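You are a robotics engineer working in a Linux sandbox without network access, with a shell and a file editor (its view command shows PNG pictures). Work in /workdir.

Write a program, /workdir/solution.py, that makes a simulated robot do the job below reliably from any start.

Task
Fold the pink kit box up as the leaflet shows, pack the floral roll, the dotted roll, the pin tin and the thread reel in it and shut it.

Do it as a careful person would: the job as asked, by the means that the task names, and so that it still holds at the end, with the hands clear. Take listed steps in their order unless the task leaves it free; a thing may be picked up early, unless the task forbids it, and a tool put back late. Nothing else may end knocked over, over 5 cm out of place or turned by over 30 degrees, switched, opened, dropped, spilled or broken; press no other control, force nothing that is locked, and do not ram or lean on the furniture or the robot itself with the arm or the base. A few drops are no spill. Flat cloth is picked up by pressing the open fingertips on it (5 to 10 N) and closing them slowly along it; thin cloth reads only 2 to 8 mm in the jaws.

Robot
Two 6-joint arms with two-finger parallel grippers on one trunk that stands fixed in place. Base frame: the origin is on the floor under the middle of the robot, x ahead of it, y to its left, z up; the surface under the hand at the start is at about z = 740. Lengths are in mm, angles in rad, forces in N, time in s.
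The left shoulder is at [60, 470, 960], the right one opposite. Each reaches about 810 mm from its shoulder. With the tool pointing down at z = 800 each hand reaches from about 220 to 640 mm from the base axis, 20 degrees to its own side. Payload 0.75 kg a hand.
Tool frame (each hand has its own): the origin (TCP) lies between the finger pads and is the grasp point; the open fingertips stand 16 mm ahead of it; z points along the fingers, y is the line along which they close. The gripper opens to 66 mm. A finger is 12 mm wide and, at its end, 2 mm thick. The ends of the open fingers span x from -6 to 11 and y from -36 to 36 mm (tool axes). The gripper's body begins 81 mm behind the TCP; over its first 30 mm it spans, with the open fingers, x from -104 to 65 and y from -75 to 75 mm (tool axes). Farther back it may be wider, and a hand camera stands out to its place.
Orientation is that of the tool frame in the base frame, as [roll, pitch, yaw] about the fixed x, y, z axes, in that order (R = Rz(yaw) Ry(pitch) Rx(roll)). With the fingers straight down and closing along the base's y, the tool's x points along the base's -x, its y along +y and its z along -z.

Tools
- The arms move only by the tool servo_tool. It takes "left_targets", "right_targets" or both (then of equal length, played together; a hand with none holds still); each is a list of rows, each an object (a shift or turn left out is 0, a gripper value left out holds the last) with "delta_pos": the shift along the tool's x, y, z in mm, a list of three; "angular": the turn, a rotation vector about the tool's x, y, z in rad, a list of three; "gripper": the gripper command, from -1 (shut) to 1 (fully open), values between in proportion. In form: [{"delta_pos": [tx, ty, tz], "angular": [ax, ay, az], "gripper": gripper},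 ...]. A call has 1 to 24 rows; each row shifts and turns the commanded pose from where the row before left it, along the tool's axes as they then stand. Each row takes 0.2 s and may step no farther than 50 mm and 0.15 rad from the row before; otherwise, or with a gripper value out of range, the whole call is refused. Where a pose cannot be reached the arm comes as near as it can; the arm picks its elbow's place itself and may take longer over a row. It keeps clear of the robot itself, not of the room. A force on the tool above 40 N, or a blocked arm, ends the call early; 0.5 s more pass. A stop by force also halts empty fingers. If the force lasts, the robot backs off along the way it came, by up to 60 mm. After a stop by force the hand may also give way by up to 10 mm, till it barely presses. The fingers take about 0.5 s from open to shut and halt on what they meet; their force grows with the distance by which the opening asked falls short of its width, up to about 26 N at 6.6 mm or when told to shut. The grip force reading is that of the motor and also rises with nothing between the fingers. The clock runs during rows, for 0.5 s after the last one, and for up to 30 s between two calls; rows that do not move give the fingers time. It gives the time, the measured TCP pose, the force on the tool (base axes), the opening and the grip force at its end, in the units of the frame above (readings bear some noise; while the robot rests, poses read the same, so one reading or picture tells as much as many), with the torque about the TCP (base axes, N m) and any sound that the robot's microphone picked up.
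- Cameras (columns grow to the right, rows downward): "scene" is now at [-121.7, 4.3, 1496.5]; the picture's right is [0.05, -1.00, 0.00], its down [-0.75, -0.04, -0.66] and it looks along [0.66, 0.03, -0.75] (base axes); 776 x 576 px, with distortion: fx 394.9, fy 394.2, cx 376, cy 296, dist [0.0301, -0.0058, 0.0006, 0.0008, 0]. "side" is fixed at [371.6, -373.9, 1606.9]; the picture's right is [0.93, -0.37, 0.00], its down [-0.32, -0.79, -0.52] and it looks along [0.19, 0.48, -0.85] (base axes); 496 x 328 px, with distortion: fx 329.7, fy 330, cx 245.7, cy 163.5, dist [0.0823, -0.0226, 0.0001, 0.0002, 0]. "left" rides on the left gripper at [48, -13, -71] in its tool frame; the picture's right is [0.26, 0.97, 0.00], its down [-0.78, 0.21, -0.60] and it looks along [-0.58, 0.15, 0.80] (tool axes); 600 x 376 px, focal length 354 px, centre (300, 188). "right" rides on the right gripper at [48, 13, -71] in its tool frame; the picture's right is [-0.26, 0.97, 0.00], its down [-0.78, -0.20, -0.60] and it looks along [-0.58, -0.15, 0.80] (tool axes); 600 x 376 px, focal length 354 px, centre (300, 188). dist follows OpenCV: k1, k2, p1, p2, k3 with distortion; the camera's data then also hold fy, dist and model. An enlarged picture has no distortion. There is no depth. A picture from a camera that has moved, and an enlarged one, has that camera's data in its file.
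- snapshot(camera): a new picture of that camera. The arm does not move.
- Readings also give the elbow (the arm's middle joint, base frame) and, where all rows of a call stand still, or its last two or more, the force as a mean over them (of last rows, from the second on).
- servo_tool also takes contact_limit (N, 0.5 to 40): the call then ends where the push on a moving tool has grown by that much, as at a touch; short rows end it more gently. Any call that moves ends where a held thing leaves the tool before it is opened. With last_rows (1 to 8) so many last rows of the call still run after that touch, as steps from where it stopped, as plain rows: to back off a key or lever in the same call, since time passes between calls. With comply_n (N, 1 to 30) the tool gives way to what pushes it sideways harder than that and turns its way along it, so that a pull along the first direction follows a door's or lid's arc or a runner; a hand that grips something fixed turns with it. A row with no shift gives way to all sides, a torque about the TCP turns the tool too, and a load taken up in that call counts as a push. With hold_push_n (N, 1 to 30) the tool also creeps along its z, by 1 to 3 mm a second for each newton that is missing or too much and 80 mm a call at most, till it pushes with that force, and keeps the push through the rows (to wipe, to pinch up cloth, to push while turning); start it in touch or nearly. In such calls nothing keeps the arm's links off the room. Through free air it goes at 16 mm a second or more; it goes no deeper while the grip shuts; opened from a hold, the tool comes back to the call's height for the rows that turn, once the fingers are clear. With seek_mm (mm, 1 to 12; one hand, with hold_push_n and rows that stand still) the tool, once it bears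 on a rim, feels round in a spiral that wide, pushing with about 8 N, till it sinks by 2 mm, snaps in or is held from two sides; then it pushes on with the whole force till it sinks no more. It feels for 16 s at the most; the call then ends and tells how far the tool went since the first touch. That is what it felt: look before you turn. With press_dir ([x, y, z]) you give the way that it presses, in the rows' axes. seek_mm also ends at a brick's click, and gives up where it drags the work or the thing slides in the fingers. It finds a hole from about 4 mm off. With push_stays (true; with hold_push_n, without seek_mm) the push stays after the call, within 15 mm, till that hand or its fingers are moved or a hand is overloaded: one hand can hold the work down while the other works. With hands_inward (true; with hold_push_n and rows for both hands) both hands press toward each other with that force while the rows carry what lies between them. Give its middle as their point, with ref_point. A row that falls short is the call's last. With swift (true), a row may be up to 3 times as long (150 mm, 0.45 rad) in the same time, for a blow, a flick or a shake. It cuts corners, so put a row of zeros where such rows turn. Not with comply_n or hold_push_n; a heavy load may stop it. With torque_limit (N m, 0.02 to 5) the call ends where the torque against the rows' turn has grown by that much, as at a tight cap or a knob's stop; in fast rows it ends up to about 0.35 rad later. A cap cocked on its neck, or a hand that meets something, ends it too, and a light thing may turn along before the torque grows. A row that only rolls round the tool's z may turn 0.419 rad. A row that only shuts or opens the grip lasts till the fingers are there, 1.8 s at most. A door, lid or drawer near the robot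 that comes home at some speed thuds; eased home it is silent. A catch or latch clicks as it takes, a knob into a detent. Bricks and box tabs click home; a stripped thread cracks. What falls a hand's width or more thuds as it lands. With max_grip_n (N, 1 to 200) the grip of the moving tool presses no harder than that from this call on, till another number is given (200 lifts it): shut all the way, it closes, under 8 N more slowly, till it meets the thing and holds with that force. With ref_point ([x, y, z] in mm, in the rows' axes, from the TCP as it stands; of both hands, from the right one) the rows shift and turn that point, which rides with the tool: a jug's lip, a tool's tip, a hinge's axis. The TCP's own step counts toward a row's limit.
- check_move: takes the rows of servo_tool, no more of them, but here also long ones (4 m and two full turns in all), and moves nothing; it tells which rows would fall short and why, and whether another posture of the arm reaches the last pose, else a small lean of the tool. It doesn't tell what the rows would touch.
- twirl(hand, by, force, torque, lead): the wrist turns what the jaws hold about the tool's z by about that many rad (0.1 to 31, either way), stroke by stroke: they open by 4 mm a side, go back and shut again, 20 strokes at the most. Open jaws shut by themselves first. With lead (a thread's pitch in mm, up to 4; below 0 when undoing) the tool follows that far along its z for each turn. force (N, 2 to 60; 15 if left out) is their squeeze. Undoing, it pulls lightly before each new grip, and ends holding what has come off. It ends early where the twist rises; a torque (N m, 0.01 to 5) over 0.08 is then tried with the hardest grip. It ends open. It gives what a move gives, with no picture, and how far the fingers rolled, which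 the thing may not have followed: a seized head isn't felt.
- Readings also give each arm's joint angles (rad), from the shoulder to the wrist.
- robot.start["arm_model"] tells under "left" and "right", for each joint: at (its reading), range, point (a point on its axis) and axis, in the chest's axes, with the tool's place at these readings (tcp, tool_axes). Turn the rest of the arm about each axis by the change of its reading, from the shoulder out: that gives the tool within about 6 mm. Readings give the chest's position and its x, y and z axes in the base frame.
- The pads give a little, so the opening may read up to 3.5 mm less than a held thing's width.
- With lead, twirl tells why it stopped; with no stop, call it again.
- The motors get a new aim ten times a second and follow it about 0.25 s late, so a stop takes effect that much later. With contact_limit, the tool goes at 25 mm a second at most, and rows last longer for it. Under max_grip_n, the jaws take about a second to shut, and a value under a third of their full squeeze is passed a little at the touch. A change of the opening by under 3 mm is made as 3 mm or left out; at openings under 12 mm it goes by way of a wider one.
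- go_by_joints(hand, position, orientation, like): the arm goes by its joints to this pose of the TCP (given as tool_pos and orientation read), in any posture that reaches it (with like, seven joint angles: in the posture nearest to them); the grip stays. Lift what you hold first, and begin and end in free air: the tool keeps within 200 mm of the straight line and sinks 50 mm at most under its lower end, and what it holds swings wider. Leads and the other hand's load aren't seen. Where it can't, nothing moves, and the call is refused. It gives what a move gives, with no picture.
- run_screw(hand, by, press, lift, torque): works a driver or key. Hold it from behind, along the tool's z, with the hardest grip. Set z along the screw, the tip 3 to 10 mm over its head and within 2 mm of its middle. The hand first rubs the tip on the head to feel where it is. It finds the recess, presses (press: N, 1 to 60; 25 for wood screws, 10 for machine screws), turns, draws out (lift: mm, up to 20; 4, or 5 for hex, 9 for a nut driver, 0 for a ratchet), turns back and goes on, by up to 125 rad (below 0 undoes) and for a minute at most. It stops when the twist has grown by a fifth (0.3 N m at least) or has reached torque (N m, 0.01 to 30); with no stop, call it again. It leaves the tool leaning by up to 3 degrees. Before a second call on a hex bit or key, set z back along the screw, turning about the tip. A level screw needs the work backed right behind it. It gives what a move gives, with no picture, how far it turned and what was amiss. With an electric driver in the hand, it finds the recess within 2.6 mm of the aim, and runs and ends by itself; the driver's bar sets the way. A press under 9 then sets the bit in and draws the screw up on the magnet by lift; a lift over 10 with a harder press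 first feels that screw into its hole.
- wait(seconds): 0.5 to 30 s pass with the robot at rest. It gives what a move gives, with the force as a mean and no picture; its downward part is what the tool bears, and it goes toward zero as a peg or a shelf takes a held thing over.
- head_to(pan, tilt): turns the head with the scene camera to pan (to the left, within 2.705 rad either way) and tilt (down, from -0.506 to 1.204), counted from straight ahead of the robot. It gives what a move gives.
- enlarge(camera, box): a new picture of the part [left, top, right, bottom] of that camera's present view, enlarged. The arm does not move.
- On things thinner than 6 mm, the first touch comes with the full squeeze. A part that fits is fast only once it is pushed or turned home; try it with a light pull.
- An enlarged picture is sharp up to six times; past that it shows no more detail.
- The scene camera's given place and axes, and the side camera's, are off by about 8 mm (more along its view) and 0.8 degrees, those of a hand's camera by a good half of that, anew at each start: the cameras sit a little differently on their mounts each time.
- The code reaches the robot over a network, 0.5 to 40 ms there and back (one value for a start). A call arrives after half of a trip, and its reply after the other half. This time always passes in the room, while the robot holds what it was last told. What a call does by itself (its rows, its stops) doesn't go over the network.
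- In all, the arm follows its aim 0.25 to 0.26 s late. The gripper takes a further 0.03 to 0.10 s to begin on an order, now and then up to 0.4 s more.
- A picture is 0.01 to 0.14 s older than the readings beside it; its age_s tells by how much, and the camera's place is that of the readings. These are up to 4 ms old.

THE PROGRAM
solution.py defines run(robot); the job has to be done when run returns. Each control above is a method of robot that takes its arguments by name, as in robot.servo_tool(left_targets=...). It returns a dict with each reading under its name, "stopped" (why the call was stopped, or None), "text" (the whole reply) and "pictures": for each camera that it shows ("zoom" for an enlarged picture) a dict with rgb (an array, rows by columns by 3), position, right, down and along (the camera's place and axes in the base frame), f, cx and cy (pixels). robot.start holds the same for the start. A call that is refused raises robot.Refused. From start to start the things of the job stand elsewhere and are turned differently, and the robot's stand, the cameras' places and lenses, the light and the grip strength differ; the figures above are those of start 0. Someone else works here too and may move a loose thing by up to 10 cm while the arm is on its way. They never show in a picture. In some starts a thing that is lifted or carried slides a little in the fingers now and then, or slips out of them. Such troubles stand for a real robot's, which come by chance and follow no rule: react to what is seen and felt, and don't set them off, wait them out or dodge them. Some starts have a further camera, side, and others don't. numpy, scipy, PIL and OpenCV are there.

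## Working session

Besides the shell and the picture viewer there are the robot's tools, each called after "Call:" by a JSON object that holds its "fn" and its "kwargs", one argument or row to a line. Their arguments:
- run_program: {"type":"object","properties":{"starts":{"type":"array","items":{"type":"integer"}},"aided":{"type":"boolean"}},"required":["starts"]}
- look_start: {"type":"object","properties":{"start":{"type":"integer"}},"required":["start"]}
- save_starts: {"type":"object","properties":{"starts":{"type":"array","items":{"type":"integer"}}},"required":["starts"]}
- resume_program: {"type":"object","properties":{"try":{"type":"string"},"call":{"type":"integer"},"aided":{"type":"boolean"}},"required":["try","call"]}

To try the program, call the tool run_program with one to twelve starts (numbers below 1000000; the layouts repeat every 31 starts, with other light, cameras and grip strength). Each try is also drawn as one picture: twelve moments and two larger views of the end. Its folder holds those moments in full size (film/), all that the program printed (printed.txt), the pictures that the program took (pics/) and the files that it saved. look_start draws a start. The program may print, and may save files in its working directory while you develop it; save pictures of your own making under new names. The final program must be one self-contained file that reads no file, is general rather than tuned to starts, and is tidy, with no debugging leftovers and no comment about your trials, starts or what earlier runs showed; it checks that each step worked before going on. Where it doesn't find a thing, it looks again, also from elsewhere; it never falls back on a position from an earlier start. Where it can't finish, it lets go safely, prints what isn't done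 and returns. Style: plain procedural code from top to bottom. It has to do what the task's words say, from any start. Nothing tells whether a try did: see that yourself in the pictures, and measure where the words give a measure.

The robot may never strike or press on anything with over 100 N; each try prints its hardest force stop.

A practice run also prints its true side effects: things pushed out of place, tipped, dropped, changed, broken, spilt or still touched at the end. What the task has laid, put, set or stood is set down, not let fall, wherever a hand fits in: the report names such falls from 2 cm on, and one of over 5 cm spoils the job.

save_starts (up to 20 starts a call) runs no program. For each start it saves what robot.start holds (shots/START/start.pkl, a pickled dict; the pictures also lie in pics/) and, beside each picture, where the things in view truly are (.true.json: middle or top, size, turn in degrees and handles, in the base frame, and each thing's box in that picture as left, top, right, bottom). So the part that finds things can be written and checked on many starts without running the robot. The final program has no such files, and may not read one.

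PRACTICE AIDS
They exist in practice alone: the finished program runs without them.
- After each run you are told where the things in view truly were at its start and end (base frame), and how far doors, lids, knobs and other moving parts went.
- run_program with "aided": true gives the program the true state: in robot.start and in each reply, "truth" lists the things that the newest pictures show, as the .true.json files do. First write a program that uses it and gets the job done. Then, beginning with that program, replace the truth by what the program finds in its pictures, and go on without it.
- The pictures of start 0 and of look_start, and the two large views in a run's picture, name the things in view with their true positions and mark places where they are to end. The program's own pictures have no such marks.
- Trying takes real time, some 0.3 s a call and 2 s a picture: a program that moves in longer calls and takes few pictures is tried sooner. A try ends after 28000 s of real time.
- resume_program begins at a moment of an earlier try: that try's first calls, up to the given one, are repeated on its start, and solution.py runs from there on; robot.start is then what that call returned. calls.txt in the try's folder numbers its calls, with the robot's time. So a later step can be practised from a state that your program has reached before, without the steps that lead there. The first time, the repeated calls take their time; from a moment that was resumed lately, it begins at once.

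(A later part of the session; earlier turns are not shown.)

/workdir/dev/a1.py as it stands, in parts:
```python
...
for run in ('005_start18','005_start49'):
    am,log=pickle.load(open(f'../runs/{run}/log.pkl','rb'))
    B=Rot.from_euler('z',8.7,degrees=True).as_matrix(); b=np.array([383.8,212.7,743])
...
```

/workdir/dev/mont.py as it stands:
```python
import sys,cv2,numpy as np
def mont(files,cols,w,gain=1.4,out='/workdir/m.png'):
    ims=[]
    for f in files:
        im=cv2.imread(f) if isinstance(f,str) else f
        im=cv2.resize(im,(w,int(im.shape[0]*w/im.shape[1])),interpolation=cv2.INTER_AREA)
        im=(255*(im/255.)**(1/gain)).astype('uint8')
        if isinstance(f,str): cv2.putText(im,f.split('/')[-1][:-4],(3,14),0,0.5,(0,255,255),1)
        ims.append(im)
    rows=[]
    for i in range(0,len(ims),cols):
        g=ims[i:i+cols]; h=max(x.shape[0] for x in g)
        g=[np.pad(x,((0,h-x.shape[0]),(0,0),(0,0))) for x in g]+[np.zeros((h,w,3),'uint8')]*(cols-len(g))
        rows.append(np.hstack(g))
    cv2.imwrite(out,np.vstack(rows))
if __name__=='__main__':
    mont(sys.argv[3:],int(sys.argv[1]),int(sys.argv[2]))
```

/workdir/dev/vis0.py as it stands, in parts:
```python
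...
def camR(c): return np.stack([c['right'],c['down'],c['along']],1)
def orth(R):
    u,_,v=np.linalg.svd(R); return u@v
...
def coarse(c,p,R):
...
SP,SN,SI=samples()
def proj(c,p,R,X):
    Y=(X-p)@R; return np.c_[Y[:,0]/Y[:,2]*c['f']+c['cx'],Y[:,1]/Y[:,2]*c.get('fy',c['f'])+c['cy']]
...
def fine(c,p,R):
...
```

```bash
cd /workdir/dev
cat > core.py <<'EOF'
import numpy as np, cv2, pickle
from types import SimpleNamespace
from scipy import ndimage as ndi
from scipy.optimize import least_squares
from scipy.spatial.transform import Rotation as Rot
np.set_printoptions(precision=1,suppress=True,linewidth=180)
HANDS=('left','right')
UPPER,FORE,HAND,CRANK=305.94,300.0,199.8,0.1974
LIMITS=np.array([[-3.05,3.05],[-1.81,1.22],[0.035,3.10],[-3.05,3.05],[-1.83,2.19],[-3.05,3.05]])
S=SimpleNamespace()
def rx(a): c,s=np.cos(a),np.sin(a); return np.array([[1,0,0],[0,c,-s],[0,s,c]])
def ry(a): c,s=np.cos(a),np.sin(a); return np.array([[c,0,s],[0,1,0],[-s,0,c]])
def rz(a): c,s=np.cos(a),np.sin(a); return np.array([[c,-s,0],[s,c,0],[0,0,1]])
def rotv(w): return cv2.Rodrigues(np.asarray(w,float))[0]
def logv(R): return Rot.from_matrix(R).as_rotvec()
def wrap(a): return (a+np.pi)%(2*np.pi)-np.pi
rad,deg=np.radians,np.degrees
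def shoulder(h): return np.array([60.,470. if h=='left' else -470.,960.])
def fk(h,q,full=False):
    A=rz(q[0]); F=A@ry(q[1]+q[2]); G=F@rz(q[3]); R=G@ry(q[4])@rz(q[5])
    s=shoulder(h); e=s+UPPER*(A@ry(q[1]+CRANK))[:,2]; w=e+FORE*F[:,2]; p=w+HAND*R[:,2]
    if full:
        ax=np.array([[0,0,1],A[:,1],A[:,1],F[:,2],G[:,1],R[:,2]]); pt=np.array([s,s,e,w,w,w])
        return p,R,np.c_[np.cross(ax,p-pt),ax].T,e,w
    return p,R
def ik(h,p,R,seed):
    d=p-HAND*R[:,2]-shoulder(h); a=np.arctan2(d[1],d[0]); L=np.linalg.norm(d)
    bend=np.arccos(np.clip((L*L-UPPER**2-FORE**2)/(2*UPPER*FORE),-1,1))
    q1=np.arctan2(np.hypot(d[0],d[1]),d[2])-np.arctan2(FORE*np.sin(bend),UPPER+FORE*np.cos(bend))-CRANK
    q2=bend+CRANK; M=(rz(a)@ry(q1+q2)).T@R
    w=np.array([np.arctan2(M[1,2],M[0,2]),np.arccos(np.clip(M[2,2],-1,1)),np.arctan2(M[2,1],-M[2,0])])
    c=[seed[3:]+wrap(x-seed[3:]) for x in (w,w*[1,-1,1]+[np.pi,0,np.pi])]
    return np.r_[a,q1,q2,min(c,key=lambda x:np.abs(x-seed[3:]).sum())]
def reading(h,r=None):
    r=r or S.r
    return np.array(r[h+'_tool_pos'],float),Rot.from_euler('xyz',r[h+'_orientation']).as_matrix()
def joints(h,r=None):
    r=r or S.r; s=1 if h=='right' else -1
    return ik(h,*reading(h,r),np.array(r[h+'_joint angles'])[[0,1,3,4,5,6]]*[s,1,1,s,1,s])
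def pose(h): return fk(h,joints(h)+S.off[h])
def torques(h,r=None):
    r=r or S.r; J=fk(h,joints(h,r),True)[2]
    return J.T@np.r_[np.array(r[h+'_force'])/1000,r[h+'_ft_torque']]
def down(yaw,tilt=0,tdir=0):
    a=rad(tdir)
    return rotv(rad(tilt)*np.array([np.sin(a),-np.cos(a),0]))@rz(rad(yaw))@np.diag([-1.,1,-1])
def begin(robot):
    S.robot=robot; S.r=robot.start; S.n=0
    S.off={h:np.zeros(6) for h in HANDS}; S.cmd={h:joints(h) for h in HANDS}
    S.aim={h:joints(h) for h in HANDS}; S.grip={h:1. for h in HANDS}
def call(name,**k):
    S.n+=1; r=getattr(S.robot,name)(**k)
    if 'left_tool_pos' in r: S.r=r
    return r
def line(a,b,step=45,astep=0.13,n=None):
    w=logv(a[1].T@b[1]); n=n or max(1,int(np.ceil(max(np.linalg.norm(b[0]-a[0])/step,np.linalg.norm(w)/astep))))
    return [(a[0]+(b[0]-a[0])*t,a[1]@rotv(w*t)) for t in np.arange(1,n+1)/n]
def aimed(h): return fk(h,S.aim[h]+S.off[h])
def play(paths,grips={},still=0,**k):
    n=max(len(p) for p in paths.values())+still; rows={}
    for h,path in paths.items():
        rows[h]=[]
        for i in range(n):
            q=ik(h,*path[min(i,len(path)-1)],S.aim[h]+S.off[h])-S.off[h]
            (p0,R0),(p1,R1)=fk(h,S.cmd[h]),fk(h,q)
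            rows[h].append({'delta_pos':(R0.T@(p1-p0)).tolist(),'angular':logv(R0.T@R1).tolist()})
            if h in grips and i==0: rows[h][-1]['gripper']=S.grip[h]=float(grips[h])
            S.cmd[h]=S.aim[h]=q
    for i in range(0,n,24):
        r=call('servo_tool',**{h+'_targets':rows[h][i:i+24] for h in rows},**k)
        if r['stopped']: print('STOP',r['stopped']); break
def go(h,p,R,grip=None,step=45,still=0,**k):
    play({h:line(aimed(h),(np.array(p,float),R),step)},{} if grip is None else {h:grip},still,**k)
EOF
cat > e3.py <<'EOF'
def run(robot):
    begin(robot); log=[]
    for h in HANDS: print(joints(h)*1000,np.array(S.r[h+'_joint angles'])*1000)
    rng=np.random.default_rng(1)
    for i in range(40):
        P={}
        for h,s in zip(HANDS,(1,-1)):
            if i%4==0: P[h]=line(aimed(h),(np.array([rng.uniform(300,480),s*rng.uniform(150,300),rng.uniform(830,900)]),down(rng.uniform(-70,70),rng.uniform(0,25),rng.uniform(0,360))))
            else: P[h]=line(aimed(h),fk(h,S.aim[h]+rng.choice([-1,1],6)*rng.uniform(0.01,0.05,6)),step=10)
        q0={h:S.aim[h] for h in HANDS}
        play(P,still=3)
        log.append({h:(S.cmd[h],joints(h),torques(h),q0[h]) for h in HANDS})
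    pickle.dump(log,open('log.pkl','wb'))
EOF
cat core.py e3.py > ../solution.py
```

```text
(no output)
```

Call:
{"fn": "run_program", "kwargs": {
  "starts": [18,5]
}}

```text
start 18: the program ran to its end; ended at 87 s after 40 calls; force stops 0; side effects: none; picture: runs/006_start18/film.png
truly, at the start (base frame, mm): pink kit box middle [384.0, 213.0, 741.0], turned 9.0 degrees; floral roll middle [419.0, -18.0, 754.0], turned -70.0 degrees; pink kit box inside top [383.0, 214.0, 743.0], turned 9.0 degrees; dotted roll middle [469.0, -130.0, 754.0], turned -56.0 degrees; pin tin middle [337.0, -97.0, 750.0], turned -97.0 degrees; thread reel middle [272.0, -6.0, 757.0], turned -178.0 degrees; pink kit box left front ear middle [276.0, 94.0, 741.0], turned to -0.0 degrees (shut 90.0, open 0.0); pink kit box left side middle [261.0, 194.0, 741.0], turned to 0.0 degrees (shut 90.0, open 0.0); pink kit box front wall middle [398.0, 114.0, 741.0], turned to -0.0 degrees (shut 90.0, open 0.0); pink kit box wall top middle [402.0, 89.0, 741.0], turned to -0.0 degrees (shut 90.0, open 0.0); pink kit box inner wall middle [406.0, 64.0, 741.0], turned to 0.0 degrees (shut 90.0, open 0.0); pink kit box left back ear middle [246.0, 292.0, 741.0], turned to 0.0 degrees (shut 90.0, open 0.0); pink kit box back wall middle [369.0, 311.0, 741.0], turned to -0.0 degrees (shut 90.0, open 0.0); pink kit box right front ear middle [521.0, 130.0, 741.0], turned to -0.0 degrees (shut 90.0, open 0.0); pink kit box right side middle [506.0, 231.0, 741.0], turned to 0.0 degrees (shut 90.0, open 0.0); pink kit box right back ear middle [492.0, 329.0, 741.0], turned to 0.0 degrees (shut 90.0, open 0.0)
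truly, at the end (base frame, mm): pink kit box middle [384.0, 213.0, 741.0], turned 9.0 degrees; floral roll middle [419.0, -18.0, 754.0], turned -70.0 degrees; pink kit box inside top [383.0, 214.0, 743.0], turned 9.0 degrees; dotted roll middle [469.0, -130.0, 754.0], turned -56.0 degrees; pin tin middle [337.0, -97.0, 750.0], turned -97.0 degrees; thread reel middle [272.0, -6.0, 757.0], turned -178.0 degrees; pink kit box front wall middle [398.0, 114.0, 741.0], turned to -0.0 degrees (shut 90.0, open 0.0); pink kit box wall top middle [402.0, 89.0, 741.0], turned to -0.0 degrees (shut 90.0, open 0.0); pink kit box inner wall middle [406.0, 64.0, 741.0], turned to 0.0 degrees (shut 90.0, open 0.0); pink kit box right side middle [506.0, 231.0, 741.0], turned to 0.0 degrees (shut 90.0, open 0.0); pink kit box right front ear middle [521.0, 130.0, 741.0], turned to -0.0 degrees (shut 90.0, open 0.0); pink kit box back wall middle [369.0, 311.0, 741.0], turned to -0.0 degrees (shut 90.0, open 0.0); pink kit box left side middle [261.0, 194.0, 741.0], turned to 0.0 degrees (shut 90.0, open 0.0); pink kit box left front ear middle [276.0, 94.0, 741.0], turned to -0.0 degrees (shut 90.0, open 0.0); pink kit box right back ear middle [492.0, 329.0, 741.0], turned to 0.0 degrees (shut 90.0, open 0.0); pink kit box left back ear middle [246.0, 292.0, 741.0], turned to 0.0 degrees (shut 90.0, open 0.0)
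truly, parts that move: pink kit box left front ear turns from 90 (shut) to 0 (open) degrees: -0 at the start, -0 to -0 on the way, -0 at the end; pink kit box left side turns from 90 (shut) to 0 (open) degrees: 0 at the start, 0 to 0 on the way, 0 at the end; pink kit box front wall turns from 90 (shut) to 0 (open) degrees: -0 at the start, -0 to -0 on the way, -0 at the end; pink kit box wall top turns from 90 (shut) to 0 (open) degrees: -0 at the start, -0 to -0 on the way, -0 at the end; pink kit box inner wall turns from 90 (shut) to 0 (open) degrees: 0 at the start, 0 to 0 on the way, 0 at the end; pink kit box left back ear turns from 90 (shut) to 0 (open) degrees: 0 at the start, 0 to 0 on the way, 0 at the end; pink kit box back wall turns from 90 (shut) to 0 (open) degrees: -0 at the start, -0 to -0 on the way, -0 at the end; pink kit box right front ear turns from 90 (shut) to 0 (open) degrees: -0 at the start, -0 to -0 on the way, -0 at the end
[-889.5  209.1 1461.7   -1.3 1494.5 -885.7] [ 890.  209.    0. 1461.    2. 1494.  885.]
[ 757.3  326.6 1439.9    0.3 1398.2  753.6] [ 757.  328.    0. 1438.    0. 1400.  752.]

start 5: the program ran to its end; ended at 86 s after 40 calls; force stops 0; side effects: none; picture: runs/006_start5/film.png
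truly, at the start (base frame, mm): pink kit box middle [313.0, 300.0, 741.0], turned -81.0 degrees; floral roll middle [422.0, 34.0, 754.0], turned 33.0 degrees; pink kit box inside top [314.0, 300.0, 743.0], turned -81.0 degrees; dotted roll middle [392.0, -101.0, 754.0], turned 8.0 degrees; pin tin middle [288.0, -53.0, 750.0], turned -113.0 degrees; thread reel middle [277.0, 33.0, 757.0], turned -157.0 degrees; pink kit box lid middle [503.0, 331.0, 741.0], turned to 0.0 degrees (shut 90.0, open 0.0); pink kit box back wall middle [411.0, 316.0, 741.0], turned to -0.0 degrees (shut 90.0, open 0.0); pink kit box left lid wing middle [488.0, 444.0, 741.0], turned to 0.0 degrees (shut 90.0, open 0.0); pink kit box left back ear middle [390.0, 438.0, 741.0], turned to 0.0 degrees (shut 90.0, open 0.0); pink kit box lid flap middle [592.0, 345.0, 741.0], turned to 0.0 degrees (shut 90.0, open 0.0); pink kit box right lid wing middle [525.0, 219.0, 741.0], turned to 0.0 degrees (shut 90.0, open 0.0); pink kit box right back ear middle [430.0, 193.0, 741.0], turned to 0.0 degrees (shut 90.0, open 0.0); pink kit box left side middle [293.0, 422.0, 741.0], turned to 0.0 degrees (shut 90.0, open 0.0); pink kit box right side middle [333.0, 177.0, 741.0], turned to 0.0 degrees (shut 90.0, open 0.0); pink kit box front wall middle [215.0, 284.0, 741.0], turned to -0.0 degrees (shut 90.0, open 0.0)
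truly, at the end (base frame, mm): pink kit box middle [313.0, 300.0, 741.0], turned -81.0 degrees; floral roll middle [422.0, 34.0, 754.0], turned 33.0 degrees; pink kit box inside top [314.0, 300.0, 743.0], turned -81.0 degrees; dotted roll middle [392.0, -101.0, 754.0], turned 8.0 degrees; pin tin middle [288.0, -53.0, 750.0], turned -113.0 degrees; thread reel middle [277.0, 33.0, 757.0], turned -157.0 degrees; pink kit box right back ear middle [430.0, 193.0, 741.0], turned to 0.0 degrees (shut 90.0, open 0.0); pink kit box right side middle [333.0, 177.0, 741.0], turned to 0.0 degrees (shut 90.0, open 0.0); pink kit box right lid wing middle [525.0, 219.0, 741.0], turned to 0.0 degrees (shut 90.0, open 0.0); pink kit box back wall middle [411.0, 316.0, 741.0], turned to -0.0 degrees (shut 90.0, open 0.0); pink kit box right front ear middle [232.0, 161.0, 741.0], turned to -0.0 degrees (shut 90.0, open 0.0); pink kit box lid middle [503.0, 331.0, 741.0], turned to 0.0 degrees (shut 90.0, open 0.0); pink kit box front wall middle [215.0, 284.0, 741.0], turned to -0.0 degrees (shut 90.0, open 0.0); pink kit box wall top middle [189.0, 279.0, 741.0], turned to -0.0 degrees (shut 90.0, open 0.0); pink kit box lid flap middle [592.0, 345.0, 741.0], turned to 0.0 degrees (shut 90.0, open 0.0); pink kit box inner wall middle [164.0, 275.0, 741.0], turned to -0.0 degrees (shut 90.0, open 0.0)
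truly, parts that move: pink kit box lid turns from 90 (shut) to 0 (open) degrees: 0 at the start, 0 to 0 on the way, 0 at the end; pink kit box back wall turns from 90 (shut) to 0 (open) degrees: -0 at the start, -0 to -0 on the way, -0 at the end; pink kit box left lid wing turns from 90 (shut) to 0 (open) degrees: 0 at the start, 0 to 0 on the way, 0 at the end; pink kit box left back ear turns from 90 (shut) to 0 (open) degrees: 0 at the start, 0 to 0 on the way, 0 at the end; pink kit box lid flap turns from 90 (shut) to 0 (open) degrees: 0 at the start, 0 to 0 on the way, 0 at the end; pink kit box right lid wing turns from 90 (shut) to 0 (open) degrees: 0 at the start, 0 to 0 on the way, 0 at the end; pink kit box right back ear turns from 90 (shut) to 0 (open) degrees: 0 at the start, 0 to 0 on the way, 0 at the end; pink kit box left side turns from 90 (shut) to 0 (open) degrees: 0 at the start, 0 to 0 on the way, 0 at the end
[-271.6  218.  1500.6   -0.7 1446.7 -269.8] [ 272.  218.    0. 1501.    2. 1447.  269.]
[1112.5  704.4  491.     0.6 1971.7 1104. ] [1114.  705.    0.  490.    2. 1970. 1103.]
```

```bash
cd /workdir/dev; cat > a4.py <<'EOF'
from core import *
import matplotlib; matplotlib.use('Agg'); import matplotlib.pyplot as plt
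fig,ax=plt.subplots(4,6,figsize=(16,8))
for k,(run,h) in enumerate([(r,h) for r in ('006_start18','006_start5') for h in HANDS]):
    log=pickle.load(open(f'../runs/{run}/log.pkl','rb'))
    c,q,t,q0=[np.array([l[h][i] for l in log]) for i in range(4)]
    for j in range(6):
        ax[k,j].scatter((c-q)[:,j]*1000,t[:,j],c=np.arange(40),marker='o',s=np.where((c-q0)[:,j]>0,40,8))
plt.tight_layout(); plt.savefig('../m.png',dpi=90)
EOF
python3 a4.py || python3 - <<'EOF'
from core import *
for k,(run,h) in enumerate([(r,h) for r in ('006_start18','006_start5') for h in HANDS]):
    log=pickle.load(open(f'../runs/{run}/log.pkl','rb'))
    c,q,t,q0=[np.array([l[h][i] for l in log]) for i in range(4)]
    e=(c-q)*1000; s=np.sign(c-q0)
    print(run,h)
    for j in range(6):
        A=np.c_[s[:,j],np.ones(40)]; x=np.linalg.lstsq(A,e[:,j])[0]; y=np.linalg.lstsq(A,t[:,j])[0]; z=np.linalg.lstsq(np.c_[t[:,j],np.ones(40)],e[:,j])[0]
        print(j,'lag %.1f bias %.1f rms %.1f | tau %.3f bias %.3f rms %.3f | e/tau %.2f b %.1f rms %.1f'%(*x,np.std(A@x-e[:,j]),*y,np.std(A@y-t[:,j]),*z,np.std(z[0]*t[:,j]+z[1]-e[:,j])))
    if k==0:
        for i in range(12): print(e[i],s[i].astype(int),t[i]*10)
EOF
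```

```text
006_start18 left
0 lag 3.7 bias 0.1 rms 1.7 | tau -0.042 bias 0.052 rms 0.282 | e/tau -1.92 b 0.2 rms 4.1
1 lag 9.0 bias -1.1 rms 3.4 | tau -0.336 bias 0.180 rms 0.625 | e/tau -6.74 b 0.8 rms 8.3
2 lag 6.8 bias -0.7 rms 4.7 | tau -1.219 bias 0.235 rms 0.701 | e/tau -4.29 b 0.4 rms 5.6
3 lag 2.8 bias 7.7 rms 5.2 | tau -0.026 bias -0.024 rms 0.126 | e/tau -12.77 b 7.0 rms 5.6
4 lag 2.0 bias -1.0 rms 4.0 | tau 0.169 bias 0.091 rms 0.848 | e/tau -0.15 b -0.8 rms 4.4
5 lag 4.1 bias -4.0 rms 6.3 | tau -0.045 bias 0.000 rms 0.033 | e/tau -59.25 b -3.9 rms 6.7
[  0.4   7.1   6.5   7.7  -0.1 -12.8] [ 1  1  1 -1 -1 -1] [-0.5 -5.9 -5.7  1.1 -0.6  0.8]
[  5.5  -8.1 -12.5   7.5   3.6  -5.9] [ 1 -1 -1  1 -1 -1] [ 1.4 10.1 12.8  0.6  4.7  0.6]
[-3.5  6.4 -6.3  6.6 -5.9  3.2] [-1  1 -1 -1 -1  1] [-1.4  3.7 16.2 -0.7  9.8 -0.4]
[ -2.9 -11.7   4.   11.    2.2   4. ] [-1 -1  1  1 -1  1] [  2.5  -4.  -20.8  -0.1 -11.4  -0.9]
[ -3.  -10.8   6.4   2.6   2.4  -5.5] [-1 -1  1 -1  1 -1] [  0.6  -0.3 -18.7   0.7 -12.8   0.4]
[ 6.   9.2 -8.5  4.6 -2.   8.6] [ 1  1 -1  1 -1  1] [-2.7  4.  16.7 -1.8  9.6 -0.4]
[  4.7 -11.  -10.6   6.3   3.3  -6.4] [ 1 -1 -1  1  1 -1] [-1.8  9.3  4.  -1.2 -2.5  0.3]
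[ -4.6  10.6   6.4   4.9  -2.4 -11. ] [-1  1  1 -1 -1 -1] [ 2.4 -8.9 -8.2  2.5 -0.9  1. ]
[  1.4  11.1 -12.4   8.9  -3.    1.6] [ 1  1 -1 -1 -1  1] [-2.3  3.  22.6 -1.6 13.4 -1. ]
[  2.5   7.6  -8.4  18.7  -4.1 -13.7] [ 1  1 -1  1  1 -1] [-4.1  2.7 22.4 -1.7 13.1 -0.2]
[-1.8  9.2  4.2  7.4  0.3  3. ] [-1  1  1  1  1  1] [ 4.5 -6.7 -5.5  0.8 -0.9 -0.7]
[  3.3   7.    6.9  13.7  -0.2 -15.2] [ 1  1  1 -1  1 -1] [-1.3 -7.6 -6.3  0.5 -1.8  0.8]
006_start18 right
0 lag 3.5 bias -0.2 rms 1.7 | tau -0.027 bias 0.010 rms 0.241 | e/tau -1.78 b -0.7 rms 3.9
1 lag 11.2 bias -3.1 rms 4.7 | tau -0.445 bias 0.185 rms 0.650 | e/tau -8.96 b -1.8 rms 9.9
2 lag 6.9 bias 0.6 rms 2.7 | tau -1.214 bias -0.079 rms 0.714 | e/tau -4.36 b 0.4 rms 4.2
3 lag 2.5 bias -4.4 rms 4.1 | tau -0.043 bias -0.025 rms 0.112 | e/tau -5.68 b -4.4 rms 4.7
4 lag 1.6 bias -0.3 rms 3.7 | tau 0.268 bias -0.153 rms 0.821 | e/tau -0.43 b -0.5 rms 4.0
5 lag 3.7 bias 1.0 rms 4.6 | tau -0.041 bias 0.000 rms 0.030 | e/tau -72.95 b 1.0 rms 4.6
006_start5 left
0 lag 4.9 bias 0.4 rms 1.4 | tau -0.119 bias 0.097 rms 0.219 | e/tau -8.71 b 1.1 rms 4.6
1 lag 9.1 bias -1.4 rms 3.7 | tau -0.314 bias 0.182 rms 0.707 | e/tau -6.24 b 0.4 rms 8.6
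2 lag 7.8 bias -1.1 rms 3.8 | tau -1.346 bias 0.240 rms 0.684 | e/tau -4.87 b 0.2 rms 4.6
3 lag 2.0 bias -7.9 rms 3.2 | tau -0.048 bias -0.015 rms 0.147 | e/tau -9.73 b -8.3 rms 3.4
4 lag 0.9 bias -1.1 rms 3.3 | tau 0.204 bias 0.072 rms 0.850 | e/tau -0.19 b -1.0 rms 3.4
5 lag 5.1 bias 4.1 rms 3.7 | tau -0.057 bias -0.000 rms 0.032 | e/tau -68.79 b 4.1 rms 4.4
006_start5 right
0 lag 4.6 bias 1.2 rms 1.9 | tau -0.108 bias 0.043 rms 0.285 | e/tau -6.49 b 0.9 rms 4.5
1 lag 10.6 bias -2.5 rms 4.7 | tau -0.443 bias 0.255 rms 0.578 | e/tau -9.41 b -0.5 rms 9.3
2 lag 6.5 bias -3.4 rms 4.0 | tau -0.939 bias 0.104 rms 0.802 | e/tau -4.70 b -2.7 rms 4.9
3 lag 1.8 bias -15.0 rms 4.1 | tau -0.073 bias 0.012 rms 0.151 | e/tau -10.19 b -14.8 rms 4.2
4 lag 1.2 bias 3.0 rms 3.8 | tau 0.194 bias -0.068 rms 0.751 | e/tau 0.32 b 2.9 rms 4.0
5 lag 5.3 bias 8.4 rms 4.6 | tau -0.056 bias -0.008 rms 0.034 | e/tau -72.22 b 7.8 rms 5.1Traceback (most recent call last):
  File "/workdir/dev/a4.py", line 2, in <module>
    import matplotlib; matplotlib.use('Agg'); import matplotlib.pyplot as plt
    ^^^^^^^^^^^^^^^^^
ModuleNotFoundError: No module named 'matplotlib'
```

```bash
cd /workdir/dev; python3 - <<'EOF'
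from core import *
for run,h in (('006_start5','left'),):
    log=pickle.load(open(f'../runs/{run}/log.pkl','rb'))
    c,q,t,q0=[np.array([l[h][i] for l in log]) for i in range(4)]
    e=(c-q)*1000; s=np.sign(c-q0)
    for i in range(40):
        a=fk(h,c[i],True);b=fk(h,q[i]); F=np.linalg.solve(fk(h,q[i],True)[2].T,t[i]); tf=a[2][:3].T@F[:3]
        print(i,e[i],np.round((c-q0)[i]*1000).astype(int),'dp',a[0]-b[0],'dR',logv(a[1]@b[1].T)*1000,'F',F[:3]*1000)
EOF
```

```text
0 [-6.8  6.6 10.5 -6.  -5.7 -5. ] [ -218   150   347    -1  -385 -1316] dp [-4.9 -1.5 -4.9] dR [ 1.7 12.   1.6] F [ 1.1 -0.4  1.9]
1 [  6.2  -8.5 -11.3  -3.    0.4  -2.1] [ 28 -15 -26  18 -20 -40] dp [ 5.4 -0.6  5.9] dR [-10.7 -16.4  10. ] F [-1.2  1.4 -3. ]
2 [ -3.3  10.1 -13.2 -10.    1.8  15.6] [-41  35 -47 -12 -31  28] dp [ 1.5 -4.3 -0.9] dR [ -8.3   3.2 -13.3] F [-4.6  3.1  0.6]
3 [-6.1 -7.7  8.7 -5.6 -0.4 10.3] [-41 -18  42  18 -13  44] dp [-3.7 -1.7  1. ] dR [ -3.8   3.4 -13.2] F [ 3.3 -2.4  0.2]
4 [ -3.6 -12.9   5.5  -7.8   3.4  -5.7] [-114 -185  125  -62   75 -218] dp [-3.  -1.1  3.4] dR [-7.4  0.9  6.1] F [ 6.1 -3.  -1.1]
5 [  5.9   9.5 -11.9  -4.4   4.9  11.4] [ 20  41 -18  43 -13  43] dp [ 2.9 -0.4 -0.6] dR [-2.   4.7 -3.1] F [-4.2  2.8  0.3]
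6 [  8.  -13.  -10.8  -6.7   1.5  -2.3] [ 39 -36 -27  45  35 -42] dp [ 4.5 -1.   7.4] dR [-17.4 -15.3  13.8] F [-1.3  0.2 -2.9]
7 [ -3.4   9.7   5.6 -14.4   0.5  -1.5] [-27  37  28 -33 -44 -39] dp [-4.6 -1.3 -4.9] dR [-0.6 19.8  5.9] F [ 1.8 -0.   2.4]
8 [  4.5  10.8 -14.6  -5.8   0.1   4.5] [ 177   90 -153  -40 -256  742] dp [ 4.3 -0.7 -0.4] dR [-5.1 -1.7  3. ] F [-5.4  2.1  0.4]
9 [  4.4   8.6 -10.   -2.8   0.4  -2.1] [ 41  31 -16  49  26 -22] dp [ 3.1  0.4 -1. ] dR [-3.   0.2  7.9] F [-4.3  2.4  1.3]
10 [-4.3  9.8  6.9 -4.4  1.   9.3] [-22  26  48  18  50  40] dp [-4.5 -0.7 -6.2] dR [  5.1  17.6 -11. ] F [ 1.1 -0.3  2. ]
11 [ 7.   9.2  5.6 -6.   2.4  0.1] [ 46  11  22 -50  20 -44] dp [-2.6  3.2 -5.3] dR [ 2.  17.8 10.4] F [ 1.4 -1.   2.2]
12 [ -5.2  -2.3  -6.6 -11.2   1.5   6.8] [-275  -61   18 -370  204  903] dp [-0.5 -4.5  3. ] dR [-14.   -1.5  -5.8] F [-2.8  2.4 -0.7]
13 [  3.8 -12.6   3.6  -9.2   4.4   1.3] [ 41 -31  34  11 -17  37] dp [-0.5  0.1  4.5] dR [-10.    0.7   6.5] F [ 4.6 -3.6 -0.9]
14 [ -4.4 -13.5 -12.2 -12.6   8.4   2.3] [-31 -28 -48 -48  42 -37] dp [ 0.4 -5.4  9.2] dR [-21.4  -7.5  -3. ] F [ 0.6  0.2 -3. ]
15 [  7.2 -14.7  -0.  -15.3   1.3   9.8] [ 36 -34  11 -27  37  16] dp [ 1.4 -0.8  6.7] dR [-21.6  -6.    5.1] F [ 1.7 -2.4 -2.7]
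16 [-4.   4.5 -5.4 -7.2 -1.8 -4.5] [ -100   651  -883   539   461 -1682] dp [-1.3 -3.4 -1.3] dR [-6.3  1.4  1.9] F [-6.5  6.5  0.2]
17 [ 6.3  1.5  0.1 -4.7 -6.1 -2.5] [ 15  29 -14  35  35 -11] dp [ 1.9  1.2 -1.3] dR [-5.9 -1.1  9.1] F [-8.1  5.6  0.5]
18 [-4.2  1.6  8.9 -4.8 -1.  -5.3] [-40  13  17  21 -32 -32] dp [-3.8 -0.6 -2.9] dR [3.7 8.3 2. ] F [ 1.9 -1.1  1.2]
19 [ 2.4  2.  -1.  -8.3 -2.8 -4.4] [ 48  36 -33 -13  12 -18] dp [-0.  -0.6 -1.2] dR [-6.5  2.2  8.7] F [-8.   5.7  0.3]
20 [  5.  -12.1  10.4 -11.2  -5.7  12.4] [  40 -826 1094 -211 -754 1878] dp [-1.2  1.2  1.9] dR [-11.1  -1.6  -0.8] F [ 4.7 -3.9 -1.3]
21 [ -3.3 -11.3   8.2 -14.2  -4.6   5. ] [-31 -29  32 -19 -41 -21] dp [-3.  -1.8  2.2] dR [-13.5   0.6  -0.1] F [ 5.1 -2.9 -0.2]
22 [  6.6   7.3   8.4 -12.1  -2.8  10.1] [ 43  47  37 -16 -28  28] dp [-2.1  2.4 -4.6] dR [ 0.6 14.7  4.1] F [ 0.5 -1.2  2.1]
23 [ -4.7   8.5   8.8 -11.6  -1.5   5.2] [-48  42  49  18  29 -25] dp [-5.4  0.2 -4.6] dR [ 3.3 17.4 -1.9] F [ 0.5 -0.   2. ]
24 [  2.6   8.2 -10.9  -2.3  -3.5  -2.9] [  45  142 -208  411 -323 -315] dp [ 3.4 -1.6 -0.3] dR [-6.7 -3.1  5.8] F [-3.6  2.2  1.5]
25 [ -4.8 -15.9  -8.5 -15.3  -5.7  16.2] [-17 -35 -12 -14  18  50] dp [ 2.  -6.6 10. ] dR [-22.2 -17.3 -11.6] F [-0.2  1.3 -3.2]
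26 [ -5.  -14.3   6.5  -8.4  -1.1   8.1] [-16 -21  27 -29  42  36] dp [-2.6 -2.   4.2] dR [-7.9 -3.4 -7.6] F [ 4.6 -3.6 -3. ]
27 [ -4.9   8.8 -10.6 -11.6  -2.8   5.7] [-47  44 -19  17  47 -16] dp [ 0.2 -5.  -1. ] dR [-8.2  2.7 -3.6] F [-3.8  4.2  0. ]
28 [ 5.3 -7.2  9.  -2.  -0.4  4.8] [ 403 -200  342 -938   59  -47] dp [-1.6  2.2  0.4] dR [-0.5 -0.2  2.5] F [ 4.6 -2.4 -1.8]
29 [ 6.2 10.9 10.  -6.1 -5.3 11.4] [ 14  25  28  46 -27  21] dp [-3.1  2.9 -5.5] dR [ 3.5 12.   2.2] F [ 1.6 -0.9  2.2]
30 [ 6.  -4.8 -6.9 -6.  -2.3  7.9] [ 47 -45 -15  42  37  27] dp [4.7 0.3 3.4] dR [ -6.3 -15.2   3.8] F [-0.2 -0.5 -3.2]
31 [-3.6 -5.9  7.4 -9.9 -2.4 11.5] [-23 -38  32 -46 -39  26] dp [-2.1 -1.4  0.6] dR [-4.8 -3.3 -6.1] F [ 4.1 -0.2 -1.1]
32 [ -7.    9.  -10.6  -6.8   0.4   1.2] [-487  227 -361  995  289 -994] dp [-0.2 -4.8 -1.2] dR [-4.3  3.  -3.7] F [-3.6  3.5  0.8]
33 [ 4.1  9.6  8.8 -3.3 -5.6  5.1] [ 37  39  33  42 -30  19] dp [-2.5  3.2 -5.7] dR [ 6.9 14.  -0.2] F [ 0.4 -1.   1.1]
34 [-6.9 -5.1 -5.1 -5.9 -8.2 -6.2] [-13 -14 -43 -31 -15 -31] dp [ 0.5 -5.8  2.8] dR [-18.3 -10.    0.2] F [-2.5  1.9 -1.2]
35 [  4.3   9.3 -10.3  -9.2  -0.6   5.6] [ 24  32 -25 -45  47  35] dp [ 1.9 -1.4 -1.7] dR [-5.5  4.9  4.7] F [-4.   3.5  0.4]
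36 [ 5.9  5.9 -7.7 -6.8  1.3  7.2] [ 105  252 -616 -346  448 1318] dp [ 2.1  0.3 -0.8] dR [-6.3  4.1  1. ] F [-5.4  3.4 -0.2]
37 [ -2.9 -20.7  -7.4 -13.2  -1.6   8.8] [-25 -32 -46 -44  47  47] dp [ 0.5 -5.4 11.8] dR [-29.  -15.8  -8. ] F [ 0.7 -0.2 -3.2]
38 [ -4.1   8.6   7.1 -10.7   2.   -0.3] [-21  34  43 -19  34 -31] dp [-4.9 -1.3 -5.5] dR [ 2.8 20.2 -0.5] F [ 0.6 -0.6  1.8]
39 [ -2.7  -7.3   8.  -13.3  -3.7  11.3] [-25 -15  31 -42 -46  49] dp [-3.2 -2.3  1.5] dR [-13.8   6.2  -8.8] F [ 5.9 -2.9 -0.2]
```

```bash
cd /workdir/dev; python3 - <<'EOF'
from core import *
np.set_printoptions(precision=2)
for run,h in [(r,h) for r in ('006_start18','006_start5') for h in HANDS]:
    log=pickle.load(open(f'../runs/{run}/log.pkl','rb'))
    c,q,t,q0=[np.array([l[h][i] for l in log]) for i in range(4)]
    J=[fk(h,x,True)[2] for x in q]; F=np.array([np.linalg.solve(j.T,x)[:3]*1000 for j,x in zip(J,t)])
    def E(x):
        # initial command offset: rigid transform of all commands
        p0,R0=fk(h,q0[0]); D=rotv(x[3:6]/1000)
        return np.array([ik(h,p0+x[:3]+D@(fk(h,ci)[0]-p0),D@fk(h,ci)[1],ci)-qi for ci,qi in zip(c,q)])
    def res(x):
        e=E(x); return np.r_[np.concatenate([-np.linalg.pinv(j[:3].T/1000)@(x[6:12]*ei)-f for j,ei,f in zip(J,e,F)]),x[:3]/3,x[3:6]/20,(x[9:12]-20)/30, e[:,3:].mean(0)*1000]
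    s=least_squares(res,np.r_[np.zeros(6),100,100,100,20,20,20]); print(run,h,s.x,np.std(s.fun[:120]))
    e=E(s.x)*1000; sg=np.sign(c-q0)
    rs=np.array([np.hypot(*(fk(h,x,True)[3]-shoulder(h))[:2])*np.sign(x[1]+CRANK)*.6+np.hypot(*(fk(h,x,True)[4]-shoulder(h))[:2])*.4 for x in q])/100
    for j in range(6):
        A=np.c_[sg[:,j],np.ones(40),sg[:,j]*(rs-2),rs-2]; ok=abs(c-q0)[:,j]>0.022
        y=np.linalg.lstsq(A[ok],e[ok,j])[0]; print('   ',j,y,np.std((A@y-e[:,j])[ok]).round(1))
EOF
```

```text
006_start18 left [  0.33  -1.27   3.29 -12.45  -7.35   0.13  28.26  86.73 151.32  10.08 -19.52  20.  ] 1.665890697855039
    0 [ 3.73 -1.86 -0.35  0.82] 1.6
    1 [ 9.67 -2.31  2.19 -5.25] 2.2
    2 [ 8.31 -5.37 -1.37 -1.08] 2.9
    3 [ 4.55 -1.41 -2.03  2.28] 4.7
    4 [ 2.36 -6.99  0.85  2.22] 3.3
    5 [ 4.3   0.52  0.76 -1.59] 6.3
006_start18 right [ -0.12   0.45   0.65   4.1    0.64  -1.23  12.05  86.23 206.71  11.09  66.73  20.  ] 1.5073262800607359
    0 [ 3.72 -0.25 -0.4  -0.07] 1.7
    1 [10.38  0.51  2.35 -5.56] 1.7
    2 [6.14 0.53 1.53 0.84] 2.6
    3 [ 0.33 -0.03  2.58 -0.92] 3.5
    4 [ 2.35 -1.31 -0.76  0.04] 3.8
    5 [ 2.84 -2.72  0.75  3.68] 3.5
006_start5 left [  0.09  -1.36   2.64  -0.5  -10.97  -1.08  35.2   77.01 170.08  -2.18   6.09  20.  ] 1.5367146531491938
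    0 [ 5.14 -3.46 -0.67  0.44] 1.2
    1 [ 9.91 -2.71  2.4  -5.24] 2.5
    2 [10.08 -4.01 -1.92 -0.46] 1.9
    3 [ 2.03 -1.33  0.59  0.75] 4.8
    4 [ 2.15 -6.27 -1.41  3.14] 2.5
    5 [ 5.27 -1.4   0.13 -1.13] 4.6
006_start5 right [ -0.15  -0.68   3.09  12.3    5.01   0.05  30.86  87.72 167.59  19.41  45.92  20.  ] 1.533710939229449
    0 [ 4.77 -1.13  0.02  1.57] 1.8
    1 [ 9.94  0.58  2.75 -5.85] 2.0
    2 [ 6.64 -1.02 -0.03  0.24] 4.0
    3 [-0.02  1.48  2.65 -2.9 ] 3.8
    4 [ 0.55 -1.87  0.66  0.59] 3.5
    5 [ 4.79 -2.27  1.31  2.36] 2.7
```

```bash
cd /workdir/dev; python3 - <<'EOF'
from core import *
am,log=pickle.load(open('../runs/005_start18/log.pkl','rb'))
im=np.median([c['rgb'] for h,r,c in log],0)[...,::-1]
im=(255*(im/255)**0.55).astype('uint8')
a=cv2.resize(im[50:250,40:240],None,fx=3.5,fy=3.5,interpolation=cv2.INTER_CUBIC);b=cv2.resize(im[110:310,380:580],None,fx=3.5,fy=3.5,interpolation=cv2.INTER_CUBIC)
cv2.imwrite('../m.png',np.hstack([a,b]))
EOF
```

```text
(no output)
```

View /workdir/m.png

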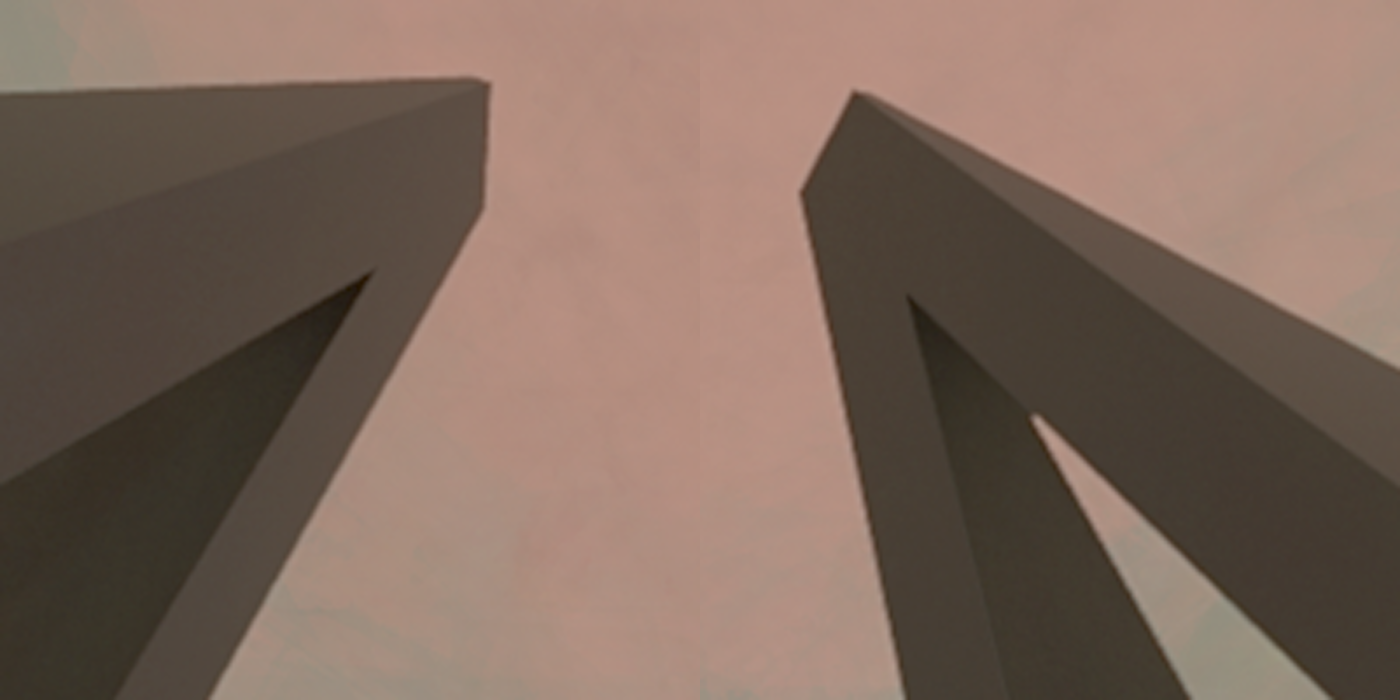

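```bash
cd /workdir/dev; python3 - <<'EOF'
from core import *
from vis0 import camR,orth
am,log=pickle.load(open('../runs/005_start18/log.pkl','rb'))
P=[];RR=[]
for h,r,c in log:
    p,R=reading(h,r); P.append(R.T@(c['position']-p)); RR.append(R.T@camR(c))
print(np.mean(P,0),np.std(P,0)); Rc=rotv(rad([.2,.15,-.04]))@orth(np.mean(RR,0)); pc=np.mean(P,0)+[-3.55,1.08,-1.32]
def bp(x,y,left,yy):
    u=(x+.5)/3.5-.5+40 if left else (x-700+.5)/3.5-.5+380; v=(y+.5)/3.5-.5+(50 if left else 110)
    d=Rc@[(u-300)/354,(v-188)/354,1]; return pc+d*(yy-pc[1])/d[1]
for yy in (33,34,35):
  print(yy,[bp(*x,True,-yy) for x in ((491,84),(484,209),(0,245),(210,700),(375,268))])
  print(yy,[bp(*x,False,yy) for x in ((856,92),(801,191),(1400,485),(903,700),(907,293))])
print(bp(474,77,True,-35),bp(0,93,True,-45),bp(0,93,True,-50))
EOF
```

```text
[ 48.3 -12.8 -71. ] [0.1 0.2 0.1]
33 [array([  9.2, -33. ,  13.9]), array([ -0.6, -33. ,  14.1]), array([ 23. , -33. , -39.9]), array([ -5.6, -33. , -31.2]), array([  6.4, -33. ,  -9.1])]
33 [array([ 8.5, 33. , 14.9]), array([-1.3, 33. , 15.3]), array([ 20.9,  33. , -39. ]), array([-10.9,  33. , -27.2]), array([ 3.8, 33. , -5.2])]
34 [array([  7.5, -34. ,  17.9]), array([ -2.8, -34. ,  18.2]), array([ 22. , -34. , -38.4]), array([ -8. , -34. , -29.2]), array([  4.6, -34. ,  -6.2])]
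34 [array([ 7.7, 34. , 16.9]), array([-2.3, 34. , 17.3]), array([ 20.4,  34. , -38.2]), array([-12.2,  34. , -26.2]), array([ 2.9, 34. , -3.7])]
35 [array([  5.8, -35. ,  22. ]), array([ -4.9, -35. ,  22.3]), array([ 21. , -35. , -36.9]), array([-10.3, -35. , -27.3]), array([  2.8, -35. ,  -3.2])]
35 [array([ 6.9, 35. , 18.8]), array([-3.4, 35. , 19.2]), array([ 19.8,  35. , -37.5]), array([-13.4,  35. , -25.2]), array([ 2. , 35. , -2.2])]
[  8.1 -35.   17. ] [ 17.3 -45.  -19.8] [ 13.1 -50.  -11.9]
```

```bash
cd /workdir/dev
sed -n '/^HALF/,$p' vis0.py > vis1.py
cat > cal.py <<'EOF'
TOP=743.
def cam_true(h,r,c,off,mount):
    p,R=reading(h,r); q=joints(h,r); p1,R1=fk(h,q+off)
    return p1+R1@(R.T@(c['position']-p)+mount[:3]),R1@rotv(mount[3:])@R.T@orth(camR(c))
def in_box(p,R,box):
    B=rz(box[2]); return B.T@(p-[box[0],box[1],TOP]),B.T@R
def view_fit(c,p,R):
    o=coarse(c,p,R)
    if o is None or o[2]<0.8: return None
    f=fine(c,o[0],o[1])
    if f is None: return None
    p,R,sg,(idx,q,n),r=f
    def res(x): return np.sum((proj(c,p+x[:3],rotv(x[3:])@R,SP[idx])-q)*n,1)
    r=res(np.zeros(6)); J=np.stack([(res(np.eye(6)[i]*e)-r)/e for i,e in enumerate([.01]*3+[1e-5]*3)],1)
    w=1/(1+(r/.7)**2); C=np.linalg.inv(J.T@(J*w[:,None])+np.eye(6)*1e-6)+np.diag([.3**2]*3+[.001**2]*3)
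    return p,R,np.linalg.cholesky(np.linalg.inv(C)).T
def solve_cal():
    def unpack(x): return {'left':(x[0:6],x[6:12]),'right':(x[12:18],x[18:24])},x[24:27]
    sig=np.r_[([.02]*6+[4]*3+[.008]*3)*2,50,50,.2]; x0=np.r_[np.zeros(24),S.box]
    def res(y):
        x=x0+y*sig; a,box=unpack(x); out=[y]
        for h,r,c,(p,R,L) in S.views:
            p1,R1=in_box(*cam_true(h,r,c,*a[h]),box); out.append(L@np.r_[p1-p,logv(R1@R.T)])
        return np.concatenate(out)
    s=least_squares(res,np.zeros(27),loss='soft_l1',f_scale=2); a,S.box=unpack(x0+s.x*sig)
    for h in HANDS: S.off[h],S.mount[h]=a[h]
    return np.linalg.norm(s.fun[27:].reshape(-1,6),axis=1)
def reach_ok(h,p,R,seed):
    q=ik(h,p,R,seed); return np.linalg.norm(p-HAND*R[:,2]-shoulder(h))<590 and (q>LIMITS[:,0]+.1).all() and (q<LIMITS[:,1]-.1).all() and abs(q[4])>.25
def calibrate(h,n=7):
    rng=np.random.default_rng(3); s=1 if h=='left' else -1
    for yaw in np.linspace(-80,80,n)*s+(0 if h=='left' else 30):
        for k in range(2000):
            R=down(yaw+rng.uniform(-15,15),rng.uniform(0,45),rng.uniform(0,360))
            tgt=np.r_[S.box[:2],TOP]+rz(S.box[2])@[rng.uniform(-60,60),rng.uniform(-80,150),0]
            al=R@np.array([-0.45,0.15*s,0.88]); p=tgt-al*rng.uniform(230,300+k/10)-R@np.array([48,-13*s,-71])
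            if p[2]>850 and 290<p[0]<480 and p[1]*s>-120 and al[2]<-.6 and reach_ok(h,p,R,S.aim[h]): break
        else: continue
        go(h,p,R,still=3); r=S.r; c=call('snapshot',camera=h)['pictures'][h]
        f=view_fit(c,*in_box(*cam_true(h,r,c,S.off[h],S.mount[h]),S.box))
        if f: S.views.append((h,{k:v for k,v in r.items() if k!='pictures'},{k:v for k,v in c.items() if k!='rgb'},f))
def checkpoint(name):
    d={k:v for k,v in vars(S).items() if k not in('robot','r')}
    pickle.dump(d,open(f'ck_{name}.pkl','wb')); print('checkpoint',name,'call',S.n)
def restore(robot):
    import base64,zlib
    vars(S).update(pickle.loads(zlib.decompress(base64.b64decode(BLOB)))); S.robot=robot; S.r=robot.start
def W(u,v,z=0): return np.r_[S.box[:2],740.]+rz(S.box[2])@[u,v,z]
def zoom(X,half=60):
    c=S.scene; Y=(X-c['position'])@camR(c); u=Y[0]/Y[2]*c['f']+c['cx']; v=Y[1]/Y[2]*c['f']+c['cy']; a=half/Y[2]*c['f']
    return call('enlarge',camera='scene',box=[int(max(0,u-a*1.35)),int(max(0,v-a)),int(u+a*1.35),int(v+a)])
def truth(r):
    T={t['name'].replace('pink kit box ',''):t for t in r.get('truth') or []}
    b=T.get('pink kit box'); return (f"box {b['centre']} {b['yaw']} t{b['tilt']} " if b else '')+' '.join(f"{k.replace('left ','L').replace('right ','R')}={t['now']:.0f}" for k,t in T.items() if abs(t.get('now',0))>0.6)
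EOF
cat > build.py <<'EOF'
import sys,base64,zlib,pickle
files=[a for a in sys.argv[1:] if a.endswith('.py')]; ck=[a for a in sys.argv[1:] if a.endswith('.pkl')]
src=''.join(open(f).read() for f in files)
if ck: src+='BLOB=%r\n'%base64.b64encode(zlib.compress(open(ck[0],'rb').read()))
open('/workdir/solution.py','w').write(src)
EOF
cat > e4.py <<'EOF'
def run(robot):
    begin(robot); S.mount={h:np.zeros(6) for h in HANDS}; S.views=[]
    S.scene={k:v for k,v in robot.start['pictures']['scene'].items() if k!='rgb'}
    b=[t for t in robot.start['truth'] if t['name']=='pink kit box'][0]; S.box=np.r_[b['centre'][:2],rad(b['yaw'])]
    go('right',[330,-330,950],down(0)); calibrate('left',8); go('left',[330,450,950],down(0)); calibrate('right',8)
    print(solve_cal(),S.box[:2],deg(S.box[2]))
    np.set_printoptions(precision=2)
    for h in HANDS: print(deg(S.off[h]),S.mount[h][:3],deg(S.mount[h][3:]))
    go('right',[330,-100,900],down(0)); checkpoint('cal')
EOF
python3 build.py core.py vis1.py cal.py e4.py
```

```text
(no output)
```

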